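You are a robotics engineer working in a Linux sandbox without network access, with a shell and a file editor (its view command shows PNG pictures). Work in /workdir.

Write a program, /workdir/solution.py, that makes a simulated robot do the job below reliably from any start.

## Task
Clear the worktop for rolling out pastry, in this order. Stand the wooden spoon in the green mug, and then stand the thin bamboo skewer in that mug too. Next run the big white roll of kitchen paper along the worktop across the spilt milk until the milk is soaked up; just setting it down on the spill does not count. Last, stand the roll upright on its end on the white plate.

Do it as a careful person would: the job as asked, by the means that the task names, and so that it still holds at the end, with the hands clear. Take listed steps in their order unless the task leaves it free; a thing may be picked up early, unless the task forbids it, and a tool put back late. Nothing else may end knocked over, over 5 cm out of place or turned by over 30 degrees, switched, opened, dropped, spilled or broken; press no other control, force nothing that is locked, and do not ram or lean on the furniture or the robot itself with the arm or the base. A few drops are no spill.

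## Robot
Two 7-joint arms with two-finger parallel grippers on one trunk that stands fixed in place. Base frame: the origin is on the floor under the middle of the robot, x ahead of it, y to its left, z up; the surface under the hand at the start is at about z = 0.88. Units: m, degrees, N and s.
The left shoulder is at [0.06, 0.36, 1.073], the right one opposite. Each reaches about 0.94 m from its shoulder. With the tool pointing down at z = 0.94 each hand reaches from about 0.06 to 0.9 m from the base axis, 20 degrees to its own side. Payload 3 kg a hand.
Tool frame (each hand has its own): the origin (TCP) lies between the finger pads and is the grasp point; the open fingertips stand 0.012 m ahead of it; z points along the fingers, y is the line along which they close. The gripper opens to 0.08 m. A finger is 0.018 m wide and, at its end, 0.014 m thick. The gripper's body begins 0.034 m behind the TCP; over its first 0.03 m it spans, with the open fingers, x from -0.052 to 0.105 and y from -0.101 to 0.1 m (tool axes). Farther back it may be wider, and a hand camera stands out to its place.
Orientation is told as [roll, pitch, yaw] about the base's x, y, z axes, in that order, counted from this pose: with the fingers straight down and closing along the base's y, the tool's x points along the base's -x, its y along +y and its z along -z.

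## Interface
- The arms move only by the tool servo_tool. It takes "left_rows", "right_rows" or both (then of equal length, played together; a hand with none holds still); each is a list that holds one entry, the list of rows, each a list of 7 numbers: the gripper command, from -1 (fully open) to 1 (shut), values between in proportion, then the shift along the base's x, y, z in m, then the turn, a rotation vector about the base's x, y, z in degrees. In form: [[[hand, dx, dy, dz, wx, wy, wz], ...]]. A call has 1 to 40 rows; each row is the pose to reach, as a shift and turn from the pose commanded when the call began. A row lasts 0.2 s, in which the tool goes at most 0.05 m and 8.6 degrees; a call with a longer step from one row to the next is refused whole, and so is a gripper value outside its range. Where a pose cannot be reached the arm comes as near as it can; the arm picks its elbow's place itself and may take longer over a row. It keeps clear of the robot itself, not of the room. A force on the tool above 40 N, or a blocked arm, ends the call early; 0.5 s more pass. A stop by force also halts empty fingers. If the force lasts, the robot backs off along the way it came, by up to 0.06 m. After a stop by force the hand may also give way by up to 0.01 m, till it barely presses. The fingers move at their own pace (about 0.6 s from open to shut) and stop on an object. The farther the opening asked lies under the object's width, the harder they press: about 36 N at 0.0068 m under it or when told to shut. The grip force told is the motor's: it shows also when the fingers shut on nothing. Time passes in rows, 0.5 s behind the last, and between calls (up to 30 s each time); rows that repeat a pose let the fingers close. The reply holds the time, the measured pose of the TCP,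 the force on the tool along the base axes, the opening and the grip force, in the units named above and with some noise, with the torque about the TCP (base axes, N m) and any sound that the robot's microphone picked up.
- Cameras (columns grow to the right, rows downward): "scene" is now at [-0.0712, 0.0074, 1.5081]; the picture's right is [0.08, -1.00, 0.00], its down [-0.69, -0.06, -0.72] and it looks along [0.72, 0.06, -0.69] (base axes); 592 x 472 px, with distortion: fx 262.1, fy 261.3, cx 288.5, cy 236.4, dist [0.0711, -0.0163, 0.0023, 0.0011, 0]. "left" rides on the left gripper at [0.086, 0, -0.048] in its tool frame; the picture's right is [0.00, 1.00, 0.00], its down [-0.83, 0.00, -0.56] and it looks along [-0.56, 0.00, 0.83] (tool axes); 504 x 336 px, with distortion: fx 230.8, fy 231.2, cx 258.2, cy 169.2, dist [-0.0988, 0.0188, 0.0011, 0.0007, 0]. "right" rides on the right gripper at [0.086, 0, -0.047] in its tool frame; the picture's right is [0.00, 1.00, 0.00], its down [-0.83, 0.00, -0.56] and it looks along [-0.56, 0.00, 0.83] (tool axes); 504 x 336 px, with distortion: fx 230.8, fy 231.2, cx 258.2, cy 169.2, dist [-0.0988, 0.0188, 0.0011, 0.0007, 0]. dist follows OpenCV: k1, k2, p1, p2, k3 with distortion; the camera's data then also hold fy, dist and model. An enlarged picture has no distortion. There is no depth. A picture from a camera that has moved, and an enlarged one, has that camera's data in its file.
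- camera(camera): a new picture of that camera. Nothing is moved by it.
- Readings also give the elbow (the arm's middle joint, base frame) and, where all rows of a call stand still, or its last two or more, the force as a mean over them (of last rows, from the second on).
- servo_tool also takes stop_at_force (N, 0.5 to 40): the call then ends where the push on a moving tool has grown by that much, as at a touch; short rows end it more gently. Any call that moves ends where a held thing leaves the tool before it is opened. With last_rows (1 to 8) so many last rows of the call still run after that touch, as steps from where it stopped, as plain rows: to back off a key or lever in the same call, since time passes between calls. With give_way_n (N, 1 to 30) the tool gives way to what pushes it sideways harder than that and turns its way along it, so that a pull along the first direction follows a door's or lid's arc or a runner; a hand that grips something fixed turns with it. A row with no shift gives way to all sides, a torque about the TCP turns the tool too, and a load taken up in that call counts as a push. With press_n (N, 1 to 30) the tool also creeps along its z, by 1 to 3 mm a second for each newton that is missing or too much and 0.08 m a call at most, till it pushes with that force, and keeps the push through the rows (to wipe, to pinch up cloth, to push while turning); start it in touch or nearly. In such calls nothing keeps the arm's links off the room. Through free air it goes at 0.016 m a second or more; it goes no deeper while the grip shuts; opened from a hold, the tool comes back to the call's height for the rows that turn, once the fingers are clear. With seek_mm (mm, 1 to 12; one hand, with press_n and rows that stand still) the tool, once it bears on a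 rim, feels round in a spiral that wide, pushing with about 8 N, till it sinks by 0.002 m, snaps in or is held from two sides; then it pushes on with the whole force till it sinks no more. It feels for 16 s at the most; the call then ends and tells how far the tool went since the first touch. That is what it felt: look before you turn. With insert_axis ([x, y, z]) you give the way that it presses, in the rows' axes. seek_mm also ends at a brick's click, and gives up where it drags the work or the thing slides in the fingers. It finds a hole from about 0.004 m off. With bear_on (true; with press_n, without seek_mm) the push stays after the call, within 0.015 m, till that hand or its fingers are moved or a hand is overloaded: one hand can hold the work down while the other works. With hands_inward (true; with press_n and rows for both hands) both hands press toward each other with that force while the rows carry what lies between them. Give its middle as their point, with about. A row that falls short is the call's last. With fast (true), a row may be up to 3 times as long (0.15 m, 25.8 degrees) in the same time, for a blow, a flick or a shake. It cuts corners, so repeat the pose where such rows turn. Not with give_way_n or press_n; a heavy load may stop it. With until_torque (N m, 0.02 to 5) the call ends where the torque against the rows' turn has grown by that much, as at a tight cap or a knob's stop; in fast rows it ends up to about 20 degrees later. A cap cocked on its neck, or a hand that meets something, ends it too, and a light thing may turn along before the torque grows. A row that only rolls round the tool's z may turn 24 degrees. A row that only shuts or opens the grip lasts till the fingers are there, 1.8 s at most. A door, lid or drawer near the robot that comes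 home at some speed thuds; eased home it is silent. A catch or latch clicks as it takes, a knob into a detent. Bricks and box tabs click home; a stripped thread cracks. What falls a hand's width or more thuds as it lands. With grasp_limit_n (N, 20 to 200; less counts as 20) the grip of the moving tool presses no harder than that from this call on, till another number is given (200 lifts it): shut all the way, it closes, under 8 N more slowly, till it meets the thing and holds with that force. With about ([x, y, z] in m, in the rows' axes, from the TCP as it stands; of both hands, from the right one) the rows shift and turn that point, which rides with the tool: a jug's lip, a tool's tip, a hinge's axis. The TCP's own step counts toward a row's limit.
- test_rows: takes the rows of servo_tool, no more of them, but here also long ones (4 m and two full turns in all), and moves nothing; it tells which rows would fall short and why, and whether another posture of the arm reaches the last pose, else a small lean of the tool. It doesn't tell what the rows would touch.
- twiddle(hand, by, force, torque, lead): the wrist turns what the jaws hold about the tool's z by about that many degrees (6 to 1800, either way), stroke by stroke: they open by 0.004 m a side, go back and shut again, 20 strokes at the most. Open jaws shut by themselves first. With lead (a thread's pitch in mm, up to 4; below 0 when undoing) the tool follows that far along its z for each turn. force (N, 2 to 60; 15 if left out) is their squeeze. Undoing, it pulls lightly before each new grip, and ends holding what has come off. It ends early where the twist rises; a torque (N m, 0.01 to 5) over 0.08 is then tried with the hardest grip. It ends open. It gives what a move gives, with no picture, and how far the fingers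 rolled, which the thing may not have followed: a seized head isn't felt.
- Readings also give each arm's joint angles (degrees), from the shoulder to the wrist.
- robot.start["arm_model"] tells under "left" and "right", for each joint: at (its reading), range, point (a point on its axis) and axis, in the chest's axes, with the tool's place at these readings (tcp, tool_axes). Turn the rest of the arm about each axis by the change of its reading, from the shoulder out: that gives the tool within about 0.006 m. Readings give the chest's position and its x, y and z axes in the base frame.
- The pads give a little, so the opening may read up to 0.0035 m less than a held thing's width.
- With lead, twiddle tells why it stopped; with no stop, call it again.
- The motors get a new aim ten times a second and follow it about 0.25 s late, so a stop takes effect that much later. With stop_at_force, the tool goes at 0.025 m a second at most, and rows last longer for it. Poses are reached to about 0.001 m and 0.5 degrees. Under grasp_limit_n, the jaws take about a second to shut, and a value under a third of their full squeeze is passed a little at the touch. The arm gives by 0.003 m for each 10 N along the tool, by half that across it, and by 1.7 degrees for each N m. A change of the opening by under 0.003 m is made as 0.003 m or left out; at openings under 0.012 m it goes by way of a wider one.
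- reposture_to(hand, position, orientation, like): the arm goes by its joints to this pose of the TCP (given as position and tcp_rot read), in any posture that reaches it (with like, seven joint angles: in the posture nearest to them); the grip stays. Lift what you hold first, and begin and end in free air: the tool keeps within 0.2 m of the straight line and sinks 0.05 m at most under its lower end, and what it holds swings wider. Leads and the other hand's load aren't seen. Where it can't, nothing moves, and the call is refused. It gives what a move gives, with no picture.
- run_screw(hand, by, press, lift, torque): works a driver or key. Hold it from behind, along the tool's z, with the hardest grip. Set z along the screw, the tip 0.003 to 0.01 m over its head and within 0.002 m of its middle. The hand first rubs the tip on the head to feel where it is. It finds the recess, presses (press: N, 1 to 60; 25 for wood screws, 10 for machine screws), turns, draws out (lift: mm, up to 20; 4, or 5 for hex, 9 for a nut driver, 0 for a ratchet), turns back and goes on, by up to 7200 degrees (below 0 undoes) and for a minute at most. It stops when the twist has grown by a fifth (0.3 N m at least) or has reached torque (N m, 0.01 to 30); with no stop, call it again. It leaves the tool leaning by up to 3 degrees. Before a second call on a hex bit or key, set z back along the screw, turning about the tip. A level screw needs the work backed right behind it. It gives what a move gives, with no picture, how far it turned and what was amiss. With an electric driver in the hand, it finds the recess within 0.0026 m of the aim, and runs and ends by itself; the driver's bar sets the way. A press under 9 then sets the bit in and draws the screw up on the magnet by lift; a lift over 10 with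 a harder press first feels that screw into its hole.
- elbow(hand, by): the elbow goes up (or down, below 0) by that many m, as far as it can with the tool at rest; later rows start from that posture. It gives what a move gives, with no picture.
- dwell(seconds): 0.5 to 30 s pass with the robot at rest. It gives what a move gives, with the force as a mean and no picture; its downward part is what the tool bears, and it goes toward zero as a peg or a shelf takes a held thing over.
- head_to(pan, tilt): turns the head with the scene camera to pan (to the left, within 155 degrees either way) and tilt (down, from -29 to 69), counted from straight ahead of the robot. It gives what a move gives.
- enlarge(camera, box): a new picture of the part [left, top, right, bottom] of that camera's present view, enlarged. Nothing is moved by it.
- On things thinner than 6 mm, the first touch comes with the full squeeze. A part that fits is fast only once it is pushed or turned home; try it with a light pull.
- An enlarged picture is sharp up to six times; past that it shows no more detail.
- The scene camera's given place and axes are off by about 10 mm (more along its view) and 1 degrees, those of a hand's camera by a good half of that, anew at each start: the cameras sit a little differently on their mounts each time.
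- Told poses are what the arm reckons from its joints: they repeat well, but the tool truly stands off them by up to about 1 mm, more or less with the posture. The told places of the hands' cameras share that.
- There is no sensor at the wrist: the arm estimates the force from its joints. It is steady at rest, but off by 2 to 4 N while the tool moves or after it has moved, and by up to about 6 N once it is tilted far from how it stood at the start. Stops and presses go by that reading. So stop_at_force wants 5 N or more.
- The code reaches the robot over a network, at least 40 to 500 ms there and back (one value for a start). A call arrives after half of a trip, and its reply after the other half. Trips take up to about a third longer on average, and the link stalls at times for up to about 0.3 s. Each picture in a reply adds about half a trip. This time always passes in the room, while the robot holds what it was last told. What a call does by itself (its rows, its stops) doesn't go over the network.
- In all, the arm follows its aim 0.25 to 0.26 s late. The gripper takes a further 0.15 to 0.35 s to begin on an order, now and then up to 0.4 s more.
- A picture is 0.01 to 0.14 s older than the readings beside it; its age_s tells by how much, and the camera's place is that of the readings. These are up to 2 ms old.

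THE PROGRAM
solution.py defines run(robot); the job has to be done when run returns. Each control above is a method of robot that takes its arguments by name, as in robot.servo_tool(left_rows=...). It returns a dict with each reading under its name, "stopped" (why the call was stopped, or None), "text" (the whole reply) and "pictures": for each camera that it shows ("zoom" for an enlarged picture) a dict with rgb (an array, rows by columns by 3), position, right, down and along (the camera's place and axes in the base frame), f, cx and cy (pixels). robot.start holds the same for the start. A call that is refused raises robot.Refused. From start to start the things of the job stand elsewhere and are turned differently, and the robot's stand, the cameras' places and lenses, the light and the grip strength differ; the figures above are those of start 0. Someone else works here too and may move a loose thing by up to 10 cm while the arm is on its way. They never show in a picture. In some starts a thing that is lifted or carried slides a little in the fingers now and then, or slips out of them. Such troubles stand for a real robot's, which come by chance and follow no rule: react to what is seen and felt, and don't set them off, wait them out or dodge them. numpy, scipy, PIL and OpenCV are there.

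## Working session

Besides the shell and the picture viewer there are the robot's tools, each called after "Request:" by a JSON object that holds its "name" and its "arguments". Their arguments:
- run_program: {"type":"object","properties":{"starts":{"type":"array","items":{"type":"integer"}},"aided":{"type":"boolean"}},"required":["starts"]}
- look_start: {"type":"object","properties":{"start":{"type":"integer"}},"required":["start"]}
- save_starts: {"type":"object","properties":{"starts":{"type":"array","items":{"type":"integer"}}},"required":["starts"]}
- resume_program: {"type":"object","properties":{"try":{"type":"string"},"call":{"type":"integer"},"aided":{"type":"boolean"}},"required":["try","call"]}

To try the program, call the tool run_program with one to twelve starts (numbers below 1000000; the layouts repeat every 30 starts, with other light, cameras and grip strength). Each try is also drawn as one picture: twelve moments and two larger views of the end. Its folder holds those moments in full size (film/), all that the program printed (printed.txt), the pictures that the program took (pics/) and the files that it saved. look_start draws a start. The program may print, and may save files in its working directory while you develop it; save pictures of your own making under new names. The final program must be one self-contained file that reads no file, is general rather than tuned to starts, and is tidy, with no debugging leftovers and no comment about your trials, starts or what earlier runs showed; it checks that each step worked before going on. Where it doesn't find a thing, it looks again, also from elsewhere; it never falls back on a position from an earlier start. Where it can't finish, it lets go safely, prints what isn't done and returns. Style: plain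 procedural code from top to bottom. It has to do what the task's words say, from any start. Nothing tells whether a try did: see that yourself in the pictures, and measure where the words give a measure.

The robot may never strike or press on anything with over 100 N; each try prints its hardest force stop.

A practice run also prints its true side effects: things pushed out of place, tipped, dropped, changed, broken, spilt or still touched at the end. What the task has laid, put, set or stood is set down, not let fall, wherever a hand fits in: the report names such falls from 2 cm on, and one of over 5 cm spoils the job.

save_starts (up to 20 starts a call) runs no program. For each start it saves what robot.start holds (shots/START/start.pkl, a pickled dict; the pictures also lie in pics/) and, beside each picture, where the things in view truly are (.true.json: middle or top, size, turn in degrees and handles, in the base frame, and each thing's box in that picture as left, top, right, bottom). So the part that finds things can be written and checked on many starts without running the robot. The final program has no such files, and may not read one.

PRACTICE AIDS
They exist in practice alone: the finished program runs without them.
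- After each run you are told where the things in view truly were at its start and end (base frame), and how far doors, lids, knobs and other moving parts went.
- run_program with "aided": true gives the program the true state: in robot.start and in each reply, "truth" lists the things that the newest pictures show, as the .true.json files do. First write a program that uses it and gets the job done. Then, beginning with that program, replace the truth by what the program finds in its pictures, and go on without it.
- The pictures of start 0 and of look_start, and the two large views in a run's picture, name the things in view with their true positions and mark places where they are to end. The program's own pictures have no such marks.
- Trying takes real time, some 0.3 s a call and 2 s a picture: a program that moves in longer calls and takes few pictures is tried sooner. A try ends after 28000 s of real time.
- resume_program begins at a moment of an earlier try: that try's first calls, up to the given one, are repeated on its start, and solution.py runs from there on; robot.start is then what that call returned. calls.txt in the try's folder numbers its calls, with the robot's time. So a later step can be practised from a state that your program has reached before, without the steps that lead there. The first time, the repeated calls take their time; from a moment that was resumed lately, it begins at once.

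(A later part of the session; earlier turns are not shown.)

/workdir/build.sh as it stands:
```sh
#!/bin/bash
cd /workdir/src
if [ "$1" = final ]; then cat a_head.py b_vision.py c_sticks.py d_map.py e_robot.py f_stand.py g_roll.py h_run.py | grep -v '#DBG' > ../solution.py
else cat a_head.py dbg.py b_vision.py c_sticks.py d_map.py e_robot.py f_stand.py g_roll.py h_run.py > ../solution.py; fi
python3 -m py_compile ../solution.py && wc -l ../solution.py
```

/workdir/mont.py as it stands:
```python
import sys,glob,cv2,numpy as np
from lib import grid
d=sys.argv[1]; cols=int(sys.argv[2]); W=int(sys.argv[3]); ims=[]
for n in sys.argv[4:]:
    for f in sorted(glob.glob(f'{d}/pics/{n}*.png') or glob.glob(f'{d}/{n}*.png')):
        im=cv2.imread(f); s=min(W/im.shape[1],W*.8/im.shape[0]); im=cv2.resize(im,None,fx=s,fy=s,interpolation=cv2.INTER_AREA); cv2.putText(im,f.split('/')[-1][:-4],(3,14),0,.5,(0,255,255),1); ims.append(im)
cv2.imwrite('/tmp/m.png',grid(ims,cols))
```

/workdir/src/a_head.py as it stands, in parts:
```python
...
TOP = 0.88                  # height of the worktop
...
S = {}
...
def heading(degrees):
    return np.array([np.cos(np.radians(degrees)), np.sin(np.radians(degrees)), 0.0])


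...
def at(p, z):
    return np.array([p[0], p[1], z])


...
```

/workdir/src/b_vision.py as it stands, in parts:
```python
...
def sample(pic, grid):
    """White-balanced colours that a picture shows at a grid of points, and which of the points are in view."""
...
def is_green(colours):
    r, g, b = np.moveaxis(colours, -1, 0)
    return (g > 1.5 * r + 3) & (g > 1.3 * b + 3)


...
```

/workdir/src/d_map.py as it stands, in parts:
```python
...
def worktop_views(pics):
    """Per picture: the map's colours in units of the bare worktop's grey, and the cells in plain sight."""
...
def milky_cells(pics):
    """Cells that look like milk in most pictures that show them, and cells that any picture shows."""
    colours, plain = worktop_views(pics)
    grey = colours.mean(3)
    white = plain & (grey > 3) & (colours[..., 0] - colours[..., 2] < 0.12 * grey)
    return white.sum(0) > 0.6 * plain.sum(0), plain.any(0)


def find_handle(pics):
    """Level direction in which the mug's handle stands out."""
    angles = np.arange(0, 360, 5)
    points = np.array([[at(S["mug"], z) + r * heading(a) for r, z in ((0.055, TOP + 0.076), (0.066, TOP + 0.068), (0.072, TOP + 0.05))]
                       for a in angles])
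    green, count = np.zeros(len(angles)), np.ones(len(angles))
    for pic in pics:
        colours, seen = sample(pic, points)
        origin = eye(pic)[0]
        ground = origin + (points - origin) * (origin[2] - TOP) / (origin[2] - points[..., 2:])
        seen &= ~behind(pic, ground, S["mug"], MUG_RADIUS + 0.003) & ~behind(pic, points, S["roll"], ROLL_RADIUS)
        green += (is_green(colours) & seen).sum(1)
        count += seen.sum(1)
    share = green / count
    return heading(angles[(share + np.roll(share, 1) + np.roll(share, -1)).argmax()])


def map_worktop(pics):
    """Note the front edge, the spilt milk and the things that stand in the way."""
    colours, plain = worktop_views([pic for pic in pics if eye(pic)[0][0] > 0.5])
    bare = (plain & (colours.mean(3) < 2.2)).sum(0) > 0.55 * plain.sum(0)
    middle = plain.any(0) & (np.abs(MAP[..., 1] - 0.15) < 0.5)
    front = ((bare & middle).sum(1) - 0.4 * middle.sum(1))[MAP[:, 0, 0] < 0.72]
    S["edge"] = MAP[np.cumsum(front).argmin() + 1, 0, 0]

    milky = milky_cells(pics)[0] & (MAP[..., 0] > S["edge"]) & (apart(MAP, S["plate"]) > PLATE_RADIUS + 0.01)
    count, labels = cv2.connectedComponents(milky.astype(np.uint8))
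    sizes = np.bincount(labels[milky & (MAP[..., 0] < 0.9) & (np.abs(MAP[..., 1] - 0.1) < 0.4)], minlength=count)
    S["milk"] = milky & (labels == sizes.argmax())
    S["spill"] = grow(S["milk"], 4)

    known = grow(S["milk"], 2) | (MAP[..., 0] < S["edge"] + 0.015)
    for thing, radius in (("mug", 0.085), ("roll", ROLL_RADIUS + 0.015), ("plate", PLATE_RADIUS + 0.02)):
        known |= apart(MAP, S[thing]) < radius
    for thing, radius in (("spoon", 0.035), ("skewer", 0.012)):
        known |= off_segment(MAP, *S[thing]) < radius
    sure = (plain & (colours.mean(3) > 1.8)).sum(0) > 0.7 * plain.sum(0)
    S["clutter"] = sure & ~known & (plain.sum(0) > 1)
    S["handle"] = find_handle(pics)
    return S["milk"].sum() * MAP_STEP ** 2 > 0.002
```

View /tmp/m.png

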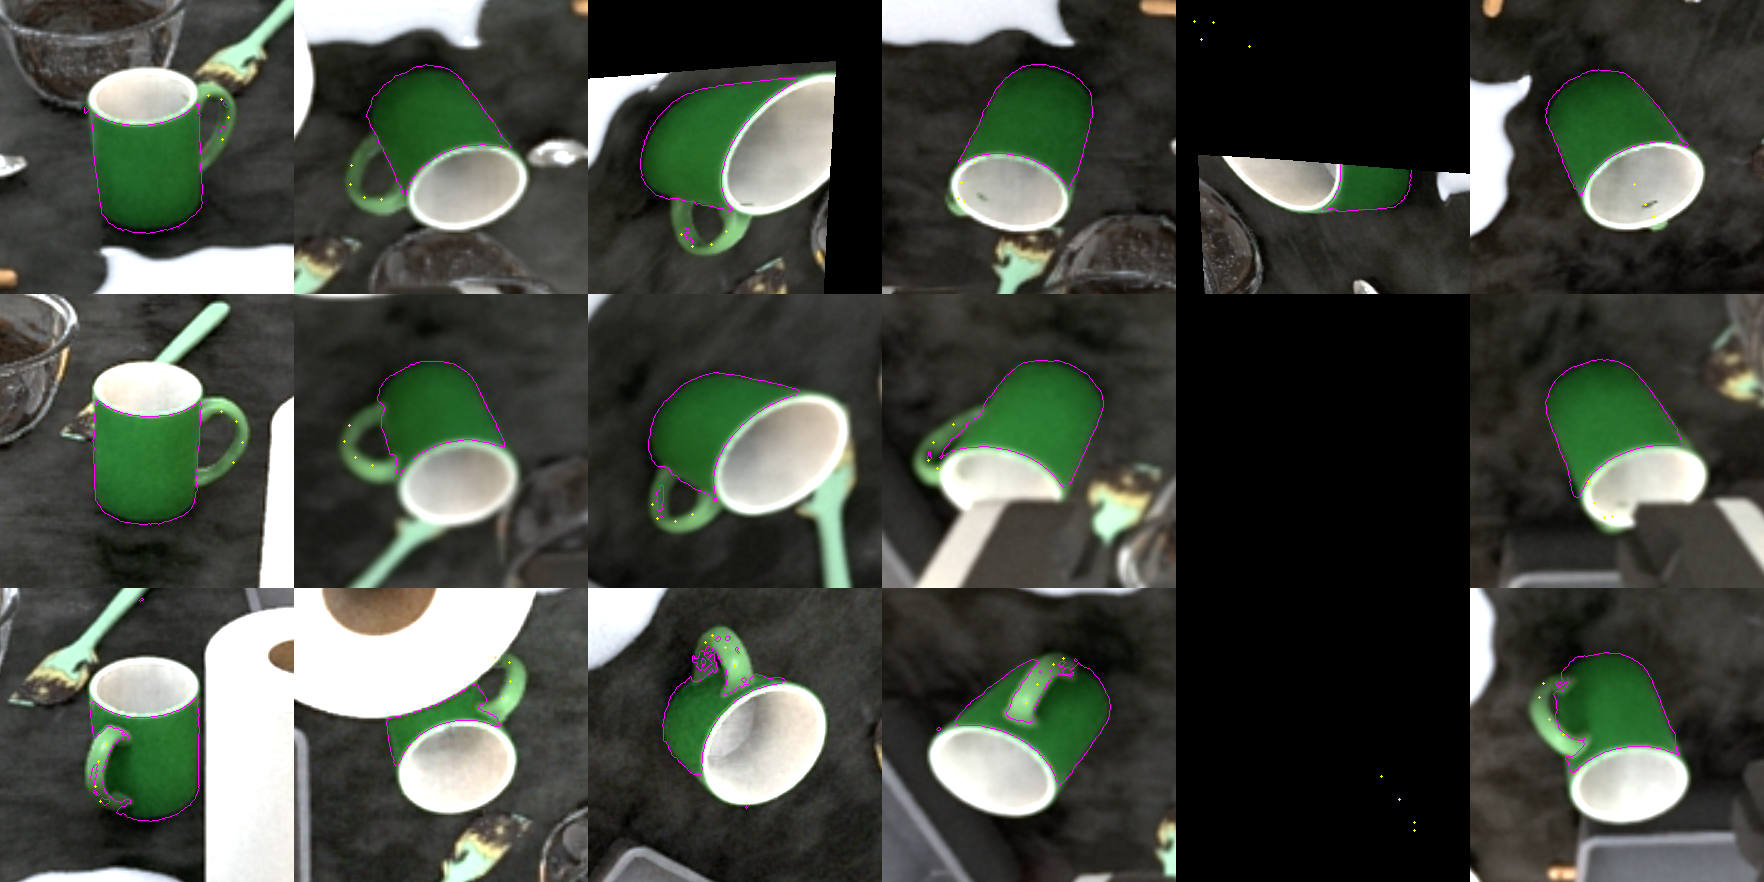

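```bash
cd /workdir; python3 - <<'E'
p='/workdir/src/d_map.py'; s=open(p).read()
a=s.index('def find_handle'); b=s.index('def map_worktop')
s=s[:a]+'''def find_handle(pics):
    """Level direction of the mug's handle, which is a paler green than its body."""
    angles = np.arange(0, 360, 5)
    bow = ((0.055, 0.076), (0.066, 0.068), (0.072, 0.05), (0.066, 0.032))
    points = np.array([[at(S["mug"], TOP + z) + r * heading(angle) for r, z in bow] for angle in angles])
    votes = np.zeros(len(angles))
    for pic in pics:
        colours, seen = sample(pic, points)
        pale = (colours[..., 1] > 1.12 * colours[..., ::2].max(2) + 3) & ~is_green(colours)
        votes += (pale & seen).sum(1) ** 2
    return heading(angles[(votes + np.roll(votes, 1) + np.roll(votes, -1)).argmax()])


'''+s[b:]
s=s.replace('''    sure = (plain & (colours.mean(3) > 1.8)).sum(0) > 0.7 * plain.sum(0)
    S["clutter"] = sure & ~known & (plain.sum(0) > 1)
''','''    colours, plain = worktop_views(pics)
    S["clutter"] = ((plain & (colours.mean(3) > 1.8)).sum(0) > 0.75 * plain.sum(0)) & (plain.sum(0) > 2) & ~known
''')
open(p,'w').write(s)
E
python3 dev/t4.py; ./build.sh
```

```text
31 True edge 0.504 milk 1719 handle err 3.0 [1719, 1719] [np.float64(0.116), np.float64(0.193)] 0.6
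34 True edge 0.552 milk 1705 handle err 0.0 [1705, 1704] [np.float64(0.052), np.float64(0.185)] 0.5
37 True edge 0.552 milk 1713 handle err 0.9999999999999716 [1713, 1674] [np.float64(0.024), np.float64(0.123)] 0.6
38 True edge 0.552 milk 1672 handle err -1.0 [1666, 1622] [np.float64(0.005), np.float64(0.088)] 0.4
41 True edge 0.504 milk 1699 handle err 1.0 [1699, 1699] [np.float64(-0.002), np.float64(0.121)] 0.5
46 True edge 0.604 milk 1713 handle err 2.0 [1713, 1631] [np.float64(0.002), np.float64(0.121)] 0.4
48 True edge 0.552 milk 1719 handle err -1.0 [1719, 1718] [np.float64(0.075), np.float64(0.187)] 0.6
50 True edge 0.552 milk 1648 handle err 0.0 [1648, 1623] [np.float64(-0.007), np.float64(0.07)] 0.4
52 True edge 0.504 milk 1623 handle err -2.0 [1623, 1623] [np.float64(0.064), np.float64(0.183)] 0.5
53 True edge 0.504 milk 1550 handle err 1.0 [1550, 1550] [np.float64(0.058), np.float64(0.117)] 0.4
58 True edge 0.552 milk 1676 handle err 3.0 [1674, 1639] [np.float64(-0.026), np.float64(0.177)] 0.4
59 True edge 0.504 milk 1715 handle err -2.0 [1715, 1715] [np.float64(0.119), np.float64(0.196)] 0.5
1116 ../solution.py
```

View /tmp/m.png

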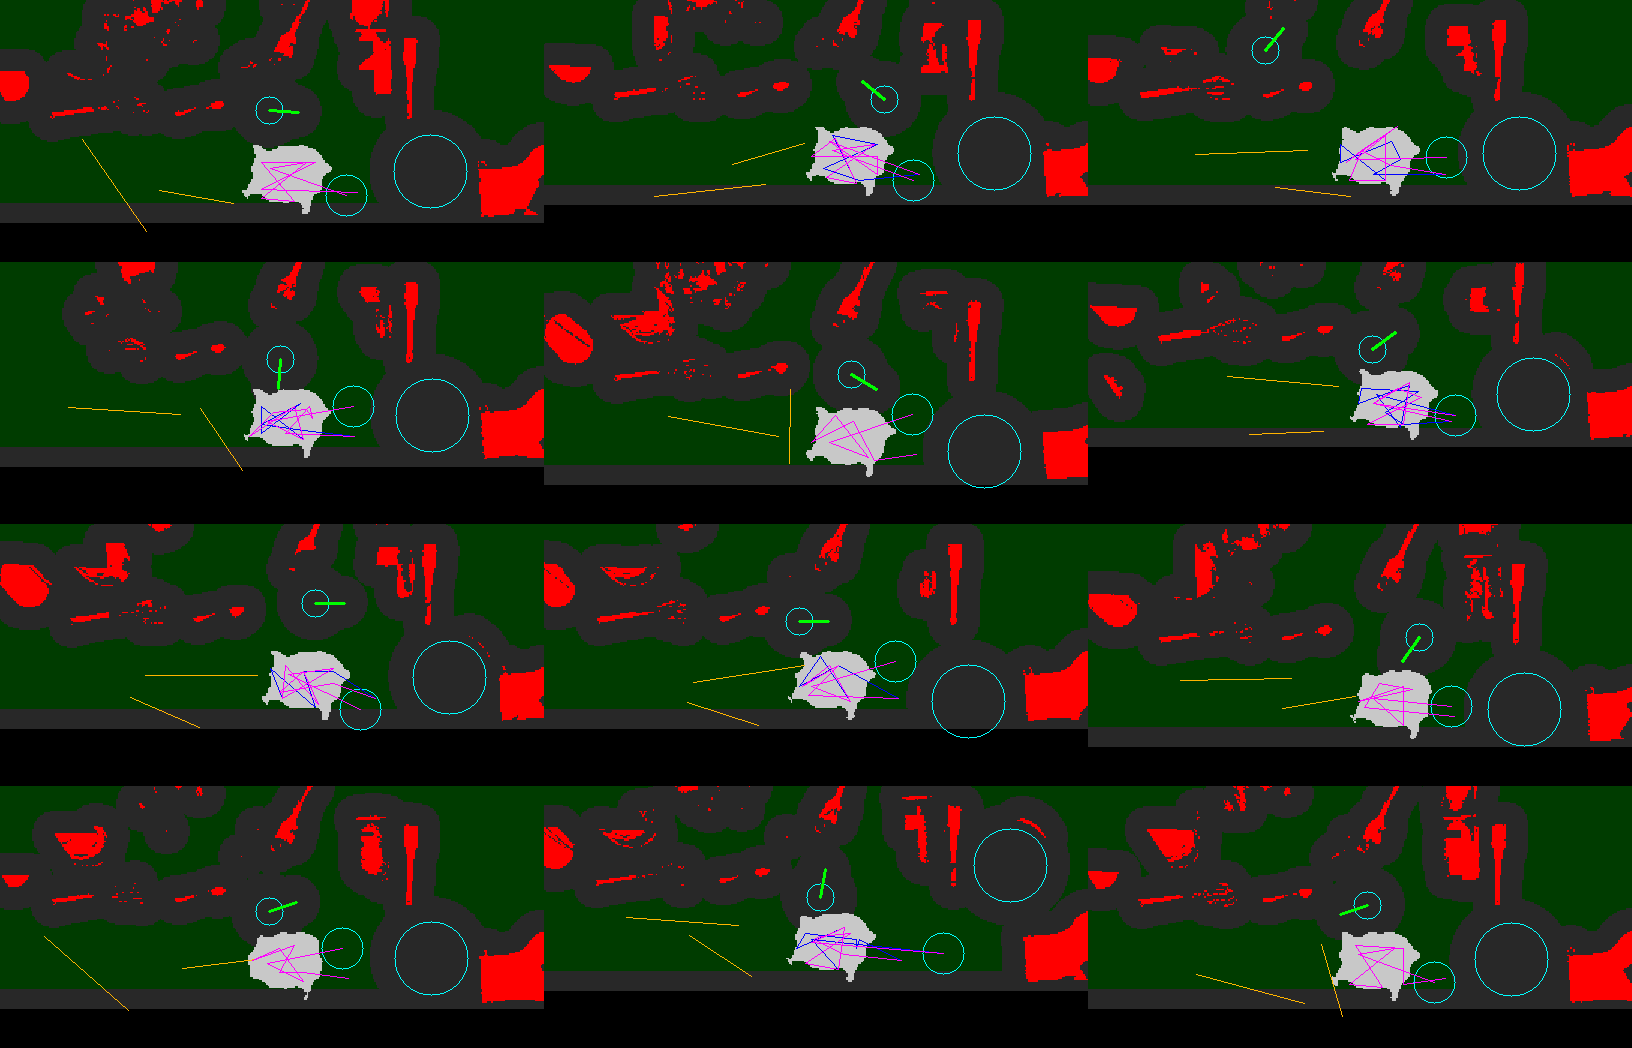

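Request:
{"name": "run_program", "arguments": {"starts": [0,31]}}

```text
start 0: the program ran to its end; ended at 238 s after 130 calls; force stops 0; side effects: none; picture: runs/010_start0/film.png
truly, at the start (base frame, m): wooden spoon middle [0.739, 0.461, 0.888], turned 98.0 degrees; mug middle [0.835, 0.082, 0.927], turned 179.0 degrees; bamboo skewer middle [0.604, 0.513, 0.882], turned -86.0 degrees; kitchen roll middle [0.632, -0.077, 0.995], turned -128.0 degrees; side plate middle [0.69, -0.3, 0.89], turned -90.0 degrees
truly, at the end (base frame, m): wooden spoon middle [0.876, 0.036, 1.012], turned 117.0 degrees; mug middle [0.835, 0.082, 0.927], turned 179.0 degrees; bamboo skewer middle [0.852, 0.049, 0.975], turned -52.0 degrees; kitchen roll middle [0.632, -0.077, 0.995], turned -128.0 degrees; side plate middle [0.69, -0.3, 0.89], turned -90.0 degrees; oven glove middle [0.657, -0.569, 0.894], turned -86.0 degrees; whisk middle [0.835, 0.56, 0.907], turned -87.0 degrees
truly, parts that move: baking cupboard drawer slides from 0 (shut) to 475 (open) mm: 0 at the start, 0 to 0 on the way, 0 at the end
Not done: stand the skewer in the mug; soak up the milk; stand the roll on the plate

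start 31: the program ran to its end; ended at 261 s after 145 calls; force stops 0; side effects: whisk was pushed out of place; picture: runs/010_start31/film.png
truly, at the start (base frame, m): wooden spoon middle [0.601, 0.543, 0.888], turned -145.0 degrees; mug middle [0.801, 0.113, 0.927], turned -98.0 degrees; bamboo skewer middle [0.572, 0.326, 0.882], turned 80.0 degrees; kitchen roll middle [0.578, -0.075, 0.995], turned -151.0 degrees; side plate middle [0.64, -0.3, 0.89], turned -90.0 degrees; loaf tin middle [0.905, -0.145, 0.915], turned 2.0 degrees; pastry brush middle [0.88, -0.245, 0.886], turned -2.0 degrees
truly, at the end (base frame, m): wooden spoon middle [0.836, 0.09, 1.012], turned 125.0 degrees; mug middle [0.801, 0.113, 0.927], turned -98.0 degrees; bamboo skewer middle [0.811, 0.098, 0.976], turned 145.0 degrees; kitchen roll middle [0.578, -0.075, 0.995], turned -151.0 degrees; side plate middle [0.64, -0.3, 0.89], turned -90.0 degrees; whisk middle [0.687, 0.618, 0.903], turned -122.0 degrees; oven glove middle [0.606, -0.569, 0.894], turned -86.0 degrees
truly, parts that move: top tool cabinet drawer slides from 0 (shut) to 475 (open) mm: 0 at the start, 0 to 0 on the way, 0 at the end; baking cupboard drawer slides from 0 (shut) to 475 (open) mm: 0 at the start, 0 to 0 on the way, 0 at the end; second tool cabinet drawer slides from 0 (shut) to 475 (open) mm: 0 at the start, 0 to 0 on the way, 0 at the end
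Not done: stand the skewer in the mug; soak up the milk; stand the roll on the plate
```

```bash
cd /workdir; cut -c1-210 runs/010_start31/log.txt | sed -n '18,90p'; ls runs/010_start31/pics | tr '\n' ' '
```

```text
64.6 lying spoon [[0.7208 0.6265 0.887 ] [0.4772 0.4547 0.887 ]]
67.4     l [0.6507, 0.5773, 0.9097] [2.2, 7.9, -144.7] F [0.0, -1.3, 1.2] op 0.0358 q [-20, 22, 0, 116, 0, 34, -165] 
69.3     l [0.6499, 0.5769, 0.8966] [2.2, 7.9, -144.7] F [0.1, -1.7, 2.7] op 0.0358 q [-20, 24, 0, 116, 0, 32, -165] 
70.9     l [0.65, 0.5769, 0.8966] [1.9, 7.4, -144.7] F [0.3, -1.0, 2.7] op 0.0 q [-20, 24, 0, 116, 0, 33, -165] 
70.9 attempt spoon False False
72.7     l [0.6501, 0.5769, 0.8966] [1.9, 7.4, -144.7] F [0.3, -1.1, 2.7] op 0.04 q [-20, 24, 0, 116, 0, 33, -165] 
75.2     l [0.6358, 0.5718, 1.0158] [1.9, 7.5, -144.7] F [1.1, -0.7, 0.4] op 0.04 q [-21, 11, 1, 115, 0, 46, -165] 
80.2     l [0.5805, 0.4497, 1.2399] [0.3, 0.2, -39.9] F [-0.7, -0.7, 0.9] op 0.04 q [-15, -6, 5, 100, 0, 85, -50] 
81.1     l [0.5805, 0.4496, 1.2402] [-0.1, -0.2, -40.0] F [-0.9, -2.1, 1.3] op 0.04 q [-15, -6, 5, 100, 1, 85, -50] 
81.1 lying spoon [[0.7338 0.5568 0.887 ] [0.502  0.3695 0.887 ]]
83.1     l [0.5805, 0.4496, 1.2401] [-0.1, -0.2, -40.0] F [-0.9, -2.0, 1.2] op 0.036 q [-15, -6, 5, 100, 1, 85, -50] 
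88.1     l [0.6753, 0.5103, 1.0009] [3.5, 7.2, -140.8] F [-0.5, -1.3, 2.2] op 0.036 q [-17, 15, 4, 112, -1, 45, -154] 
89.1     l [0.6769, 0.5108, 0.9989] [3.4, 7.1, -140.8] F [1.0, -1.3, 2.4] op 0.036 q [-17, 15, 4, 112, -1, 45, -154] 
89.1 lying spoon [[0.7299 0.5536 0.887 ] [0.4977 0.3668 0.887 ]]
92.0     l [0.6726, 0.5067, 0.9098] [3.5, 7.2, -140.8] F [0.4, -0.9, 1.6] op 0.036 q [-17, 22, 4, 116, -2, 34, -153] 
93.8     l [0.6721, 0.5071, 0.897] [3.5, 7.2, -141.3] F [-1.4, -2.2, 2.3] op 0.036 q [-17, 24, 4, 116, -2, 32, -153] 
95.4     l [0.6721, 0.5073, 0.8969] [3.0, 7.4, -141.4] F [-0.9, -1.1, 2.7] op 0.0112 q [-17, 24, 3, 116, -3, 32, -153] 
97.0     l [0.6721, 0.5073, 0.927] [3.0, 7.5, -141.4] F [-0.2, -0.7, 1.3] op 0.0112 q [-17, 21, 4, 116, -3, 36, -153] 
102.1     l [0.6613, 0.408, 1.0099] [1.4, 3.3, -4.1] F [0.4, -1.4, 1.0] op 0.0111 q [1, 14, -6, 108, -1, 60, -8] 
105.5     l [0.6538, 0.34, 1.0098] [0.0, 0.0, 89.9] F [0.7, 0.6, 1.2] op 0.0111 q [13, 12, -11, 113, 3, 56, 90] 
110.1     l [0.6539, 0.3406, 1.1844] [18.0, 89.6, 140.7] F [2.4, 0.7, 1.3] op 0.0112 q [-2, -1, -14, 126, 100, 75, 54] 
110.1 locate mug [0.805  0.1325 0.975 ] 0.3
110.1 held spoon (array([-0.1996, -0.    ,  0.1076]), array([ 0.9097,  0.    , -0.4152]))
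114.8     l [0.7972, 0.1445, 1.2356] [-0.5, 65.6, 122.8] F [0.6, 0.4, 1.1] op 0.0112 q [13, 18, -3, 88, 72, 44, 91] 
114.8 locate mug [0.8049 0.1322 0.975 ] 0.3
114.8 held spoon (array([-0.2017, -0.    ,  0.109 ]), array([ 0.9048, -0.    , -0.4258]))
116.8     l [0.7975, 0.1436, 1.2245] [0.6, 64.8, 123.4] F [1.4, 1.1, 3.9] op 0.0112 q [13, 19, -3, 88, 72, 45, 91] 
121.9     l [0.8095, 0.1242, 1.1329] [0.0, 58.0, 123.1] F [1.1, -1.0, 1.8] op 0.0112 q [15, 26, -2, 88, 69, 40, 90] 
125.1     l [0.8389, 0.0806, 1.1056] [-0.1, 40.7, 122.9] F [0.5, 0.5, 1.8] op 0.0112 q [23, 38, -11, 70, 45, 48, 116] 
127.2     l [0.8385, 0.0803, 1.0981] [-0.4, 40.9, 122.6] F [1.7, 1.3, 3.1] op 0.0112 q [23, 38, -10, 71, 45, 47, 115] stopped in row 7 (left hand): the force on the tool changed by as much as was asked; the com
127.2 foot [-0.0094  0.0168 -0.0004]
127.2 attempt spoon True True
128.8     l [0.8385, 0.0803, 1.0981] [-0.4, 40.9, 122.6] F [1.7, 1.5, 3.0] op 0.0402 q [23, 38, -10, 71, 45, 47, 115] 
131.2     l [0.7992, 0.1405, 1.1913] [-0.4, 40.9, 122.7] F [2.0, -0.9, 2.5] op 0.0402 q [22, 24, -13, 79, 43, 53, 115] 
131.2 locate mug [0.8047 0.1317 0.975 ] 0.5
131.2 standing spoon [0.9065 0.9655 0.9866]
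131.2 stands spoon [[-0.008   0.028   0.884 ] [ 0.0757 -0.1059  1.1379]]
131.2 DONE stand the spoon in the mug
134.1     l [0.7992, 0.1407, 1.1911] [-0.4, 40.9, 122.6] F [2.5, -1.0, 2.4] op 0.0362 q [22, 24, -13, 79, 43, 53, 115] 
138.8     l [0.5612, 0.2612, 1.0001] [-0.1, 0.1, 80.4] F [-0.4, -1.2, 1.4] op 0.0362 q [22, -1, -11, 131, 0, 50, 92] 
138.8 lying skewer [[0.5576 0.2278 0.882 ] [0.5925 0.4237 0.882 ]]
141.6     l [0.5636, 0.2612, 0.9101] [-0.1, 0.2, 79.9] F [0.9, -0.2, 1.9] op 0.0362 q [22, 8, -11, 134, 3, 37, 89] 
143.1     l [0.5637, 0.2611, 0.896] [0.1, -0.3, 79.9] F [1.5, -0.6, 2.1] op 0.0362 q [22, 10, -11, 135, 3, 35, 89] 
144.6     l [0.564, 0.2611, 0.8922] [0.1, -0.3, 79.9] F [-0.2, -0.8, 2.5] op 0.0362 q [22, 11, -10, 135, 3, 35, 89] stopped in row 5 (left hand): the force on the tool changed by as much as was asked; the comma
145.7     l [0.564, 0.2611, 0.8922] [0.1, -0.3, 79.9] F [-0.3, -0.8, 2.4] op 0.0362 q [22, 11, -10, 135, 3, 35, 89] 
147.3     l [0.564, 0.261, 0.8922] [0.1, -0.3, 79.9] F [0.0, -1.5, 1.8] op 0.0027 q [22, 11, -10, 135, 3, 35, 89] 
148.9     l [0.5638, 0.261, 0.9227] [0.1, -0.3, 79.9] F [-0.2, -1.1, 1.4] op 0.0027 q [22, 7, -11, 134, 2, 39, 90] 
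151.2     l [0.654, 0.3404, 1.0095] [0.0, -0.2, 89.8] F [-0.1, -0.8, 2.5] op 0.0027 q [16, 12, -15, 113, 3, 55, 90] 
155.7     l [0.6541, 0.3401, 1.1255] [146.2, 89.7, -90.6] F [2.1, -0.2, 2.2] op 0.0027 q [-2, 4, -14, 128, 103, 78, 47] 
155.7 locate mug [0.8047 0.1321 0.975 ] 0.4
155.7 held skewer (array([-0.1644, -0.    ,  0.0107]), array([ 1.    ,  0.    , -0.0057]))
160.6     l [0.7859, 0.1197, 1.1744] [-5.8, 89.8, 117.1] F [1.1, -0.3, 3.3] op 0.0027 q [12, 20, -2, 98, 115, 53, 53] 
160.6 locate mug [0.8048 0.1317 0.975 ] 0.4
160.6 held skewer (array([-0.1644, -0.    ,  0.0094]), array([1.    , 0.    , 0.0054]))
162.6     l [0.7846, 0.1202, 1.1591] [126.4, 89.9, -110.7] F [1.9, 0.2, 2.1] op 0.0027 q [12, 21, -1, 99, 116, 54, 51] 
167.6     l [0.7856, 0.1206, 1.0515] [136.8, 89.8, -100.4] F [0.5, 0.7, 3.5] op 0.0027 q [12, 30, -2, 101, 122, 60, 41] 
169.5     l [0.7959, 0.1037, 1.0515] [0.2, 83.6, 123.3] F [2.0, -0.3, 2.7] op 0.0027 q [15, 31, -3, 97, 117, 52, 46] 
169.5 foot [-0.0138 -0.0205  0.0031]
169.5 attempt skewer True True
171.1     l [0.796, 0.1038, 1.0515] [0.3, 83.7, 123.4] F [1.9, -0.3, 2.6] op 0.0397 q [15, 31, -3, 97, 117, 52, 46] 
173.5     l [0.7357, 0.1948, 1.0737] [0.2, 83.7, 123.3] F [2.7, 0.4, 1.9] op 0.0397 q [9, 17, -5, 114, 112, 60, 45] 
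173.5 locate mug [0.8039 0.1319 0.975 ] 0.9
173.5 standing skewer [0.2049 0.2507 0.4042]
173.5 stands skewer None
180.2     l [0.6516, 0.3347, 1.2262] [-0.3, 37.8, 34.2] F [1.7, -0.7, 2.0] op 0.0397 q [-2, 42, -10, 33, 31, 137, 40] 
184.2     l [0.5798, 0.4494, 1.2398] [0.2, 0.0, -39.9] F [0.6, -2.0, 1.3] op 0.0397 q [10, -6, -19, 101, -2, 85, -48] 
184.2 locate mug [0.8046 0.132  0.975 ] 0.8
184.2 standing skewer [0.     0.2943 0.3079]
184.2 stands skewer None
189.0     l [0.5795, 0.4504, 1.2407] [0.2, 0.0, -40.4] F [0.7, -2.0, 1.2] op 0.0397 q [10, -6, -19, 100, -2, 85, -49] 
190.5     r [0.5399, -0.3602, 1.2699] [0.0, 0.0, 45.2] F [1.0, 0.5, 0.0] op 0.08 q [3, -13, -2, 104, -1, 89, -45] 
191.9     l [0.5805, 0.4494, 1.2396] [0.2, 0.0, -39.9] F [-0.9, -0.6, 1.1] op 0.0397 q [10, -6, -19, 100, -2, 85, -48] 
194.3     l [0.5797, 0.4503, 1.2398] [-0.5, 0.0, -39.9] F [-0.6, -1.5, 1.8] op 0.0397 q [10, -6, -19, 100, -2, 86, -48] 
000_left.json 000_left.png 000_right.json 000_right.png 000_scene.json 000_scene.png 001_zoom.json 001_zoom.png 002_zoom.json 002_zoom.png 004_right.json 004_right.png 007_right.json 007_right.png 011_right.json 011_right.png 014_right.json 014_right.png 016_right.json 016_right.png 018_left.json 018_left.png 021_left.json 021_left.png 025_left.json 025_left.png 028_left.json 028_left.png 030_left.json 030_left.png 036_left.json 036_left.png 037_zoom.json 037_zoom.png 048_left.json 048_left.png 049_zoom.json 049_zoom.png 054_left.json 054_left.png 055_zoom.json 055_zoom.png 066_zoom.json 066_zoom.png 067_right.json 067_right.png 068_zoom.json 068_zoom.png 070_zoom.json 070_zoom.png 071_right.json 071_right.png 072_zoom.json 072_zoom.png 081_zoom.json 081_zoom.png 082_left.json 082_left.png 083_right.json 083_right.png 085_zoom.json 085_zoom.png 086_left.json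 086_left.png 087_right.json 087_right.png 091_left.json 091_left.png 092_zoom.json 092_zoom.png 103_zoom.json 103_zoom.png 104_right.json 104_right.png 105_zoom.json 105_zoom.png 107_zoom.json 107_zoom.png 108_right.json 108_right.png 109_zoom.json 109_zoom.png 116_zoom.json 116_zoom.png 117_left.json 117_left.png 118_right.json 118_right.png 119_zoom.json 119_zoom.png 120_left.json 120_left.png 121_right.json 121_right.png 125_zoom.json 125_zoom.png 126_left.json 126_left.png 127_right.json 127_right.png 128_zoom.json 128_zoom.png 129_left.json 129_left.png 130_right.json 130_right.png 131_left.json 131_left.png 132_zoom.json 132_zoom.png 133_zoom.json 133_zoom.png 134_zoom.json 134_zoom.png 135_left.json 135_left.png 136_right.json 136_right.png 141_left.json 141_left.png 144_left.json 144_left.png 148_left.json 148_left.png 152_left.json 152_left.png 155_left.json 155_left.png 159_right.json 159_right.png 162_right.json 162_right.png 166_right.json 166_right.png 169_right.json 169_right.png 173_right.json 173_right.png 
```

View /workdir/runs/010_start31/film.png

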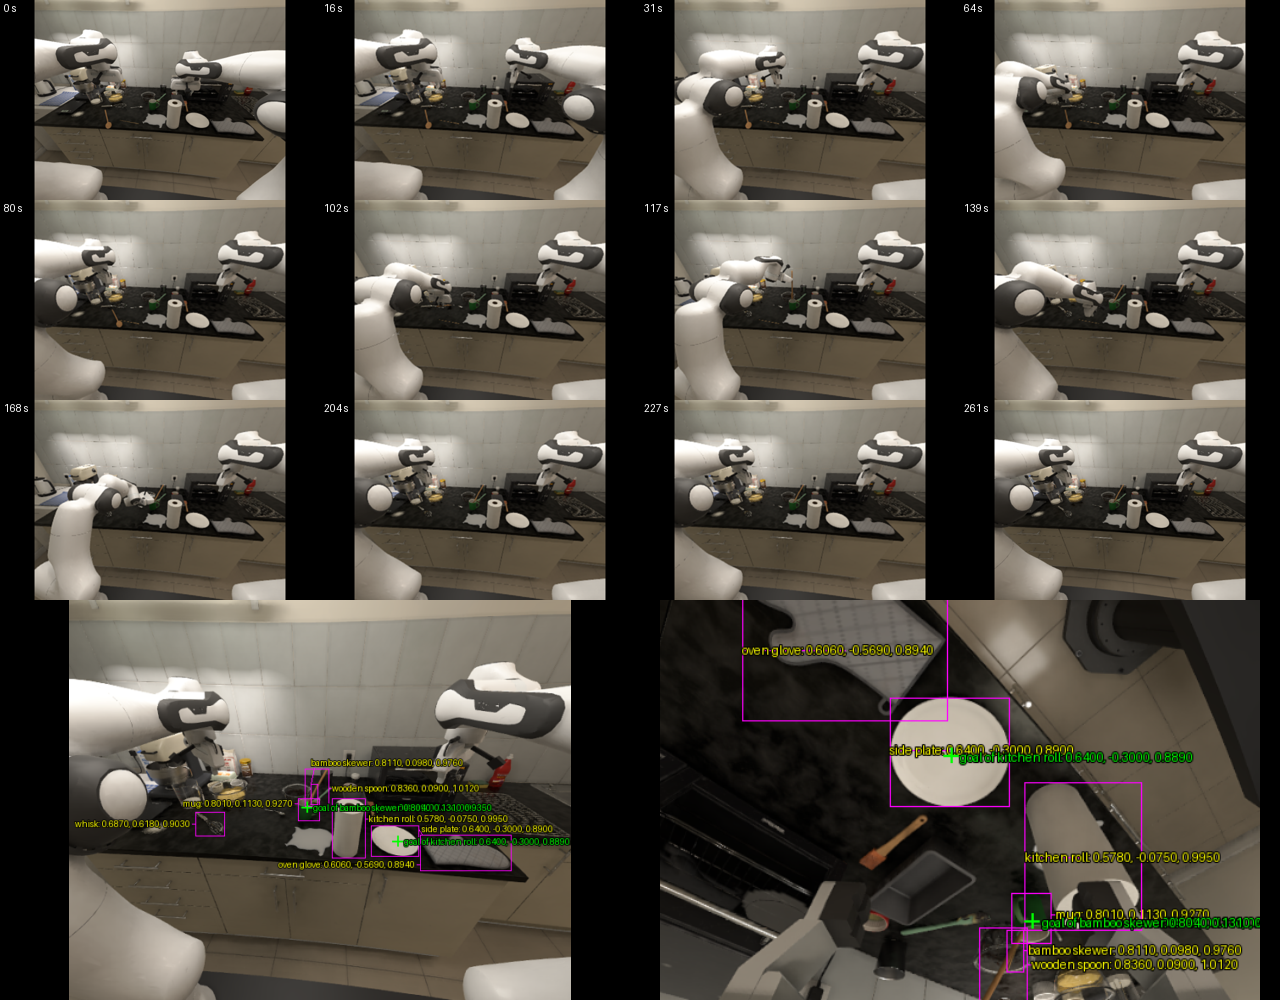

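```bash
cd /workdir; python3 mont.py runs/010_start31 4 480 036_ 037_ 048_ 049_ 054_ 055_ 068_ 072_ 085_ 086_ 105_ 109_ 119_ 120_ 121_ 128_
```

```text
(no output)
```

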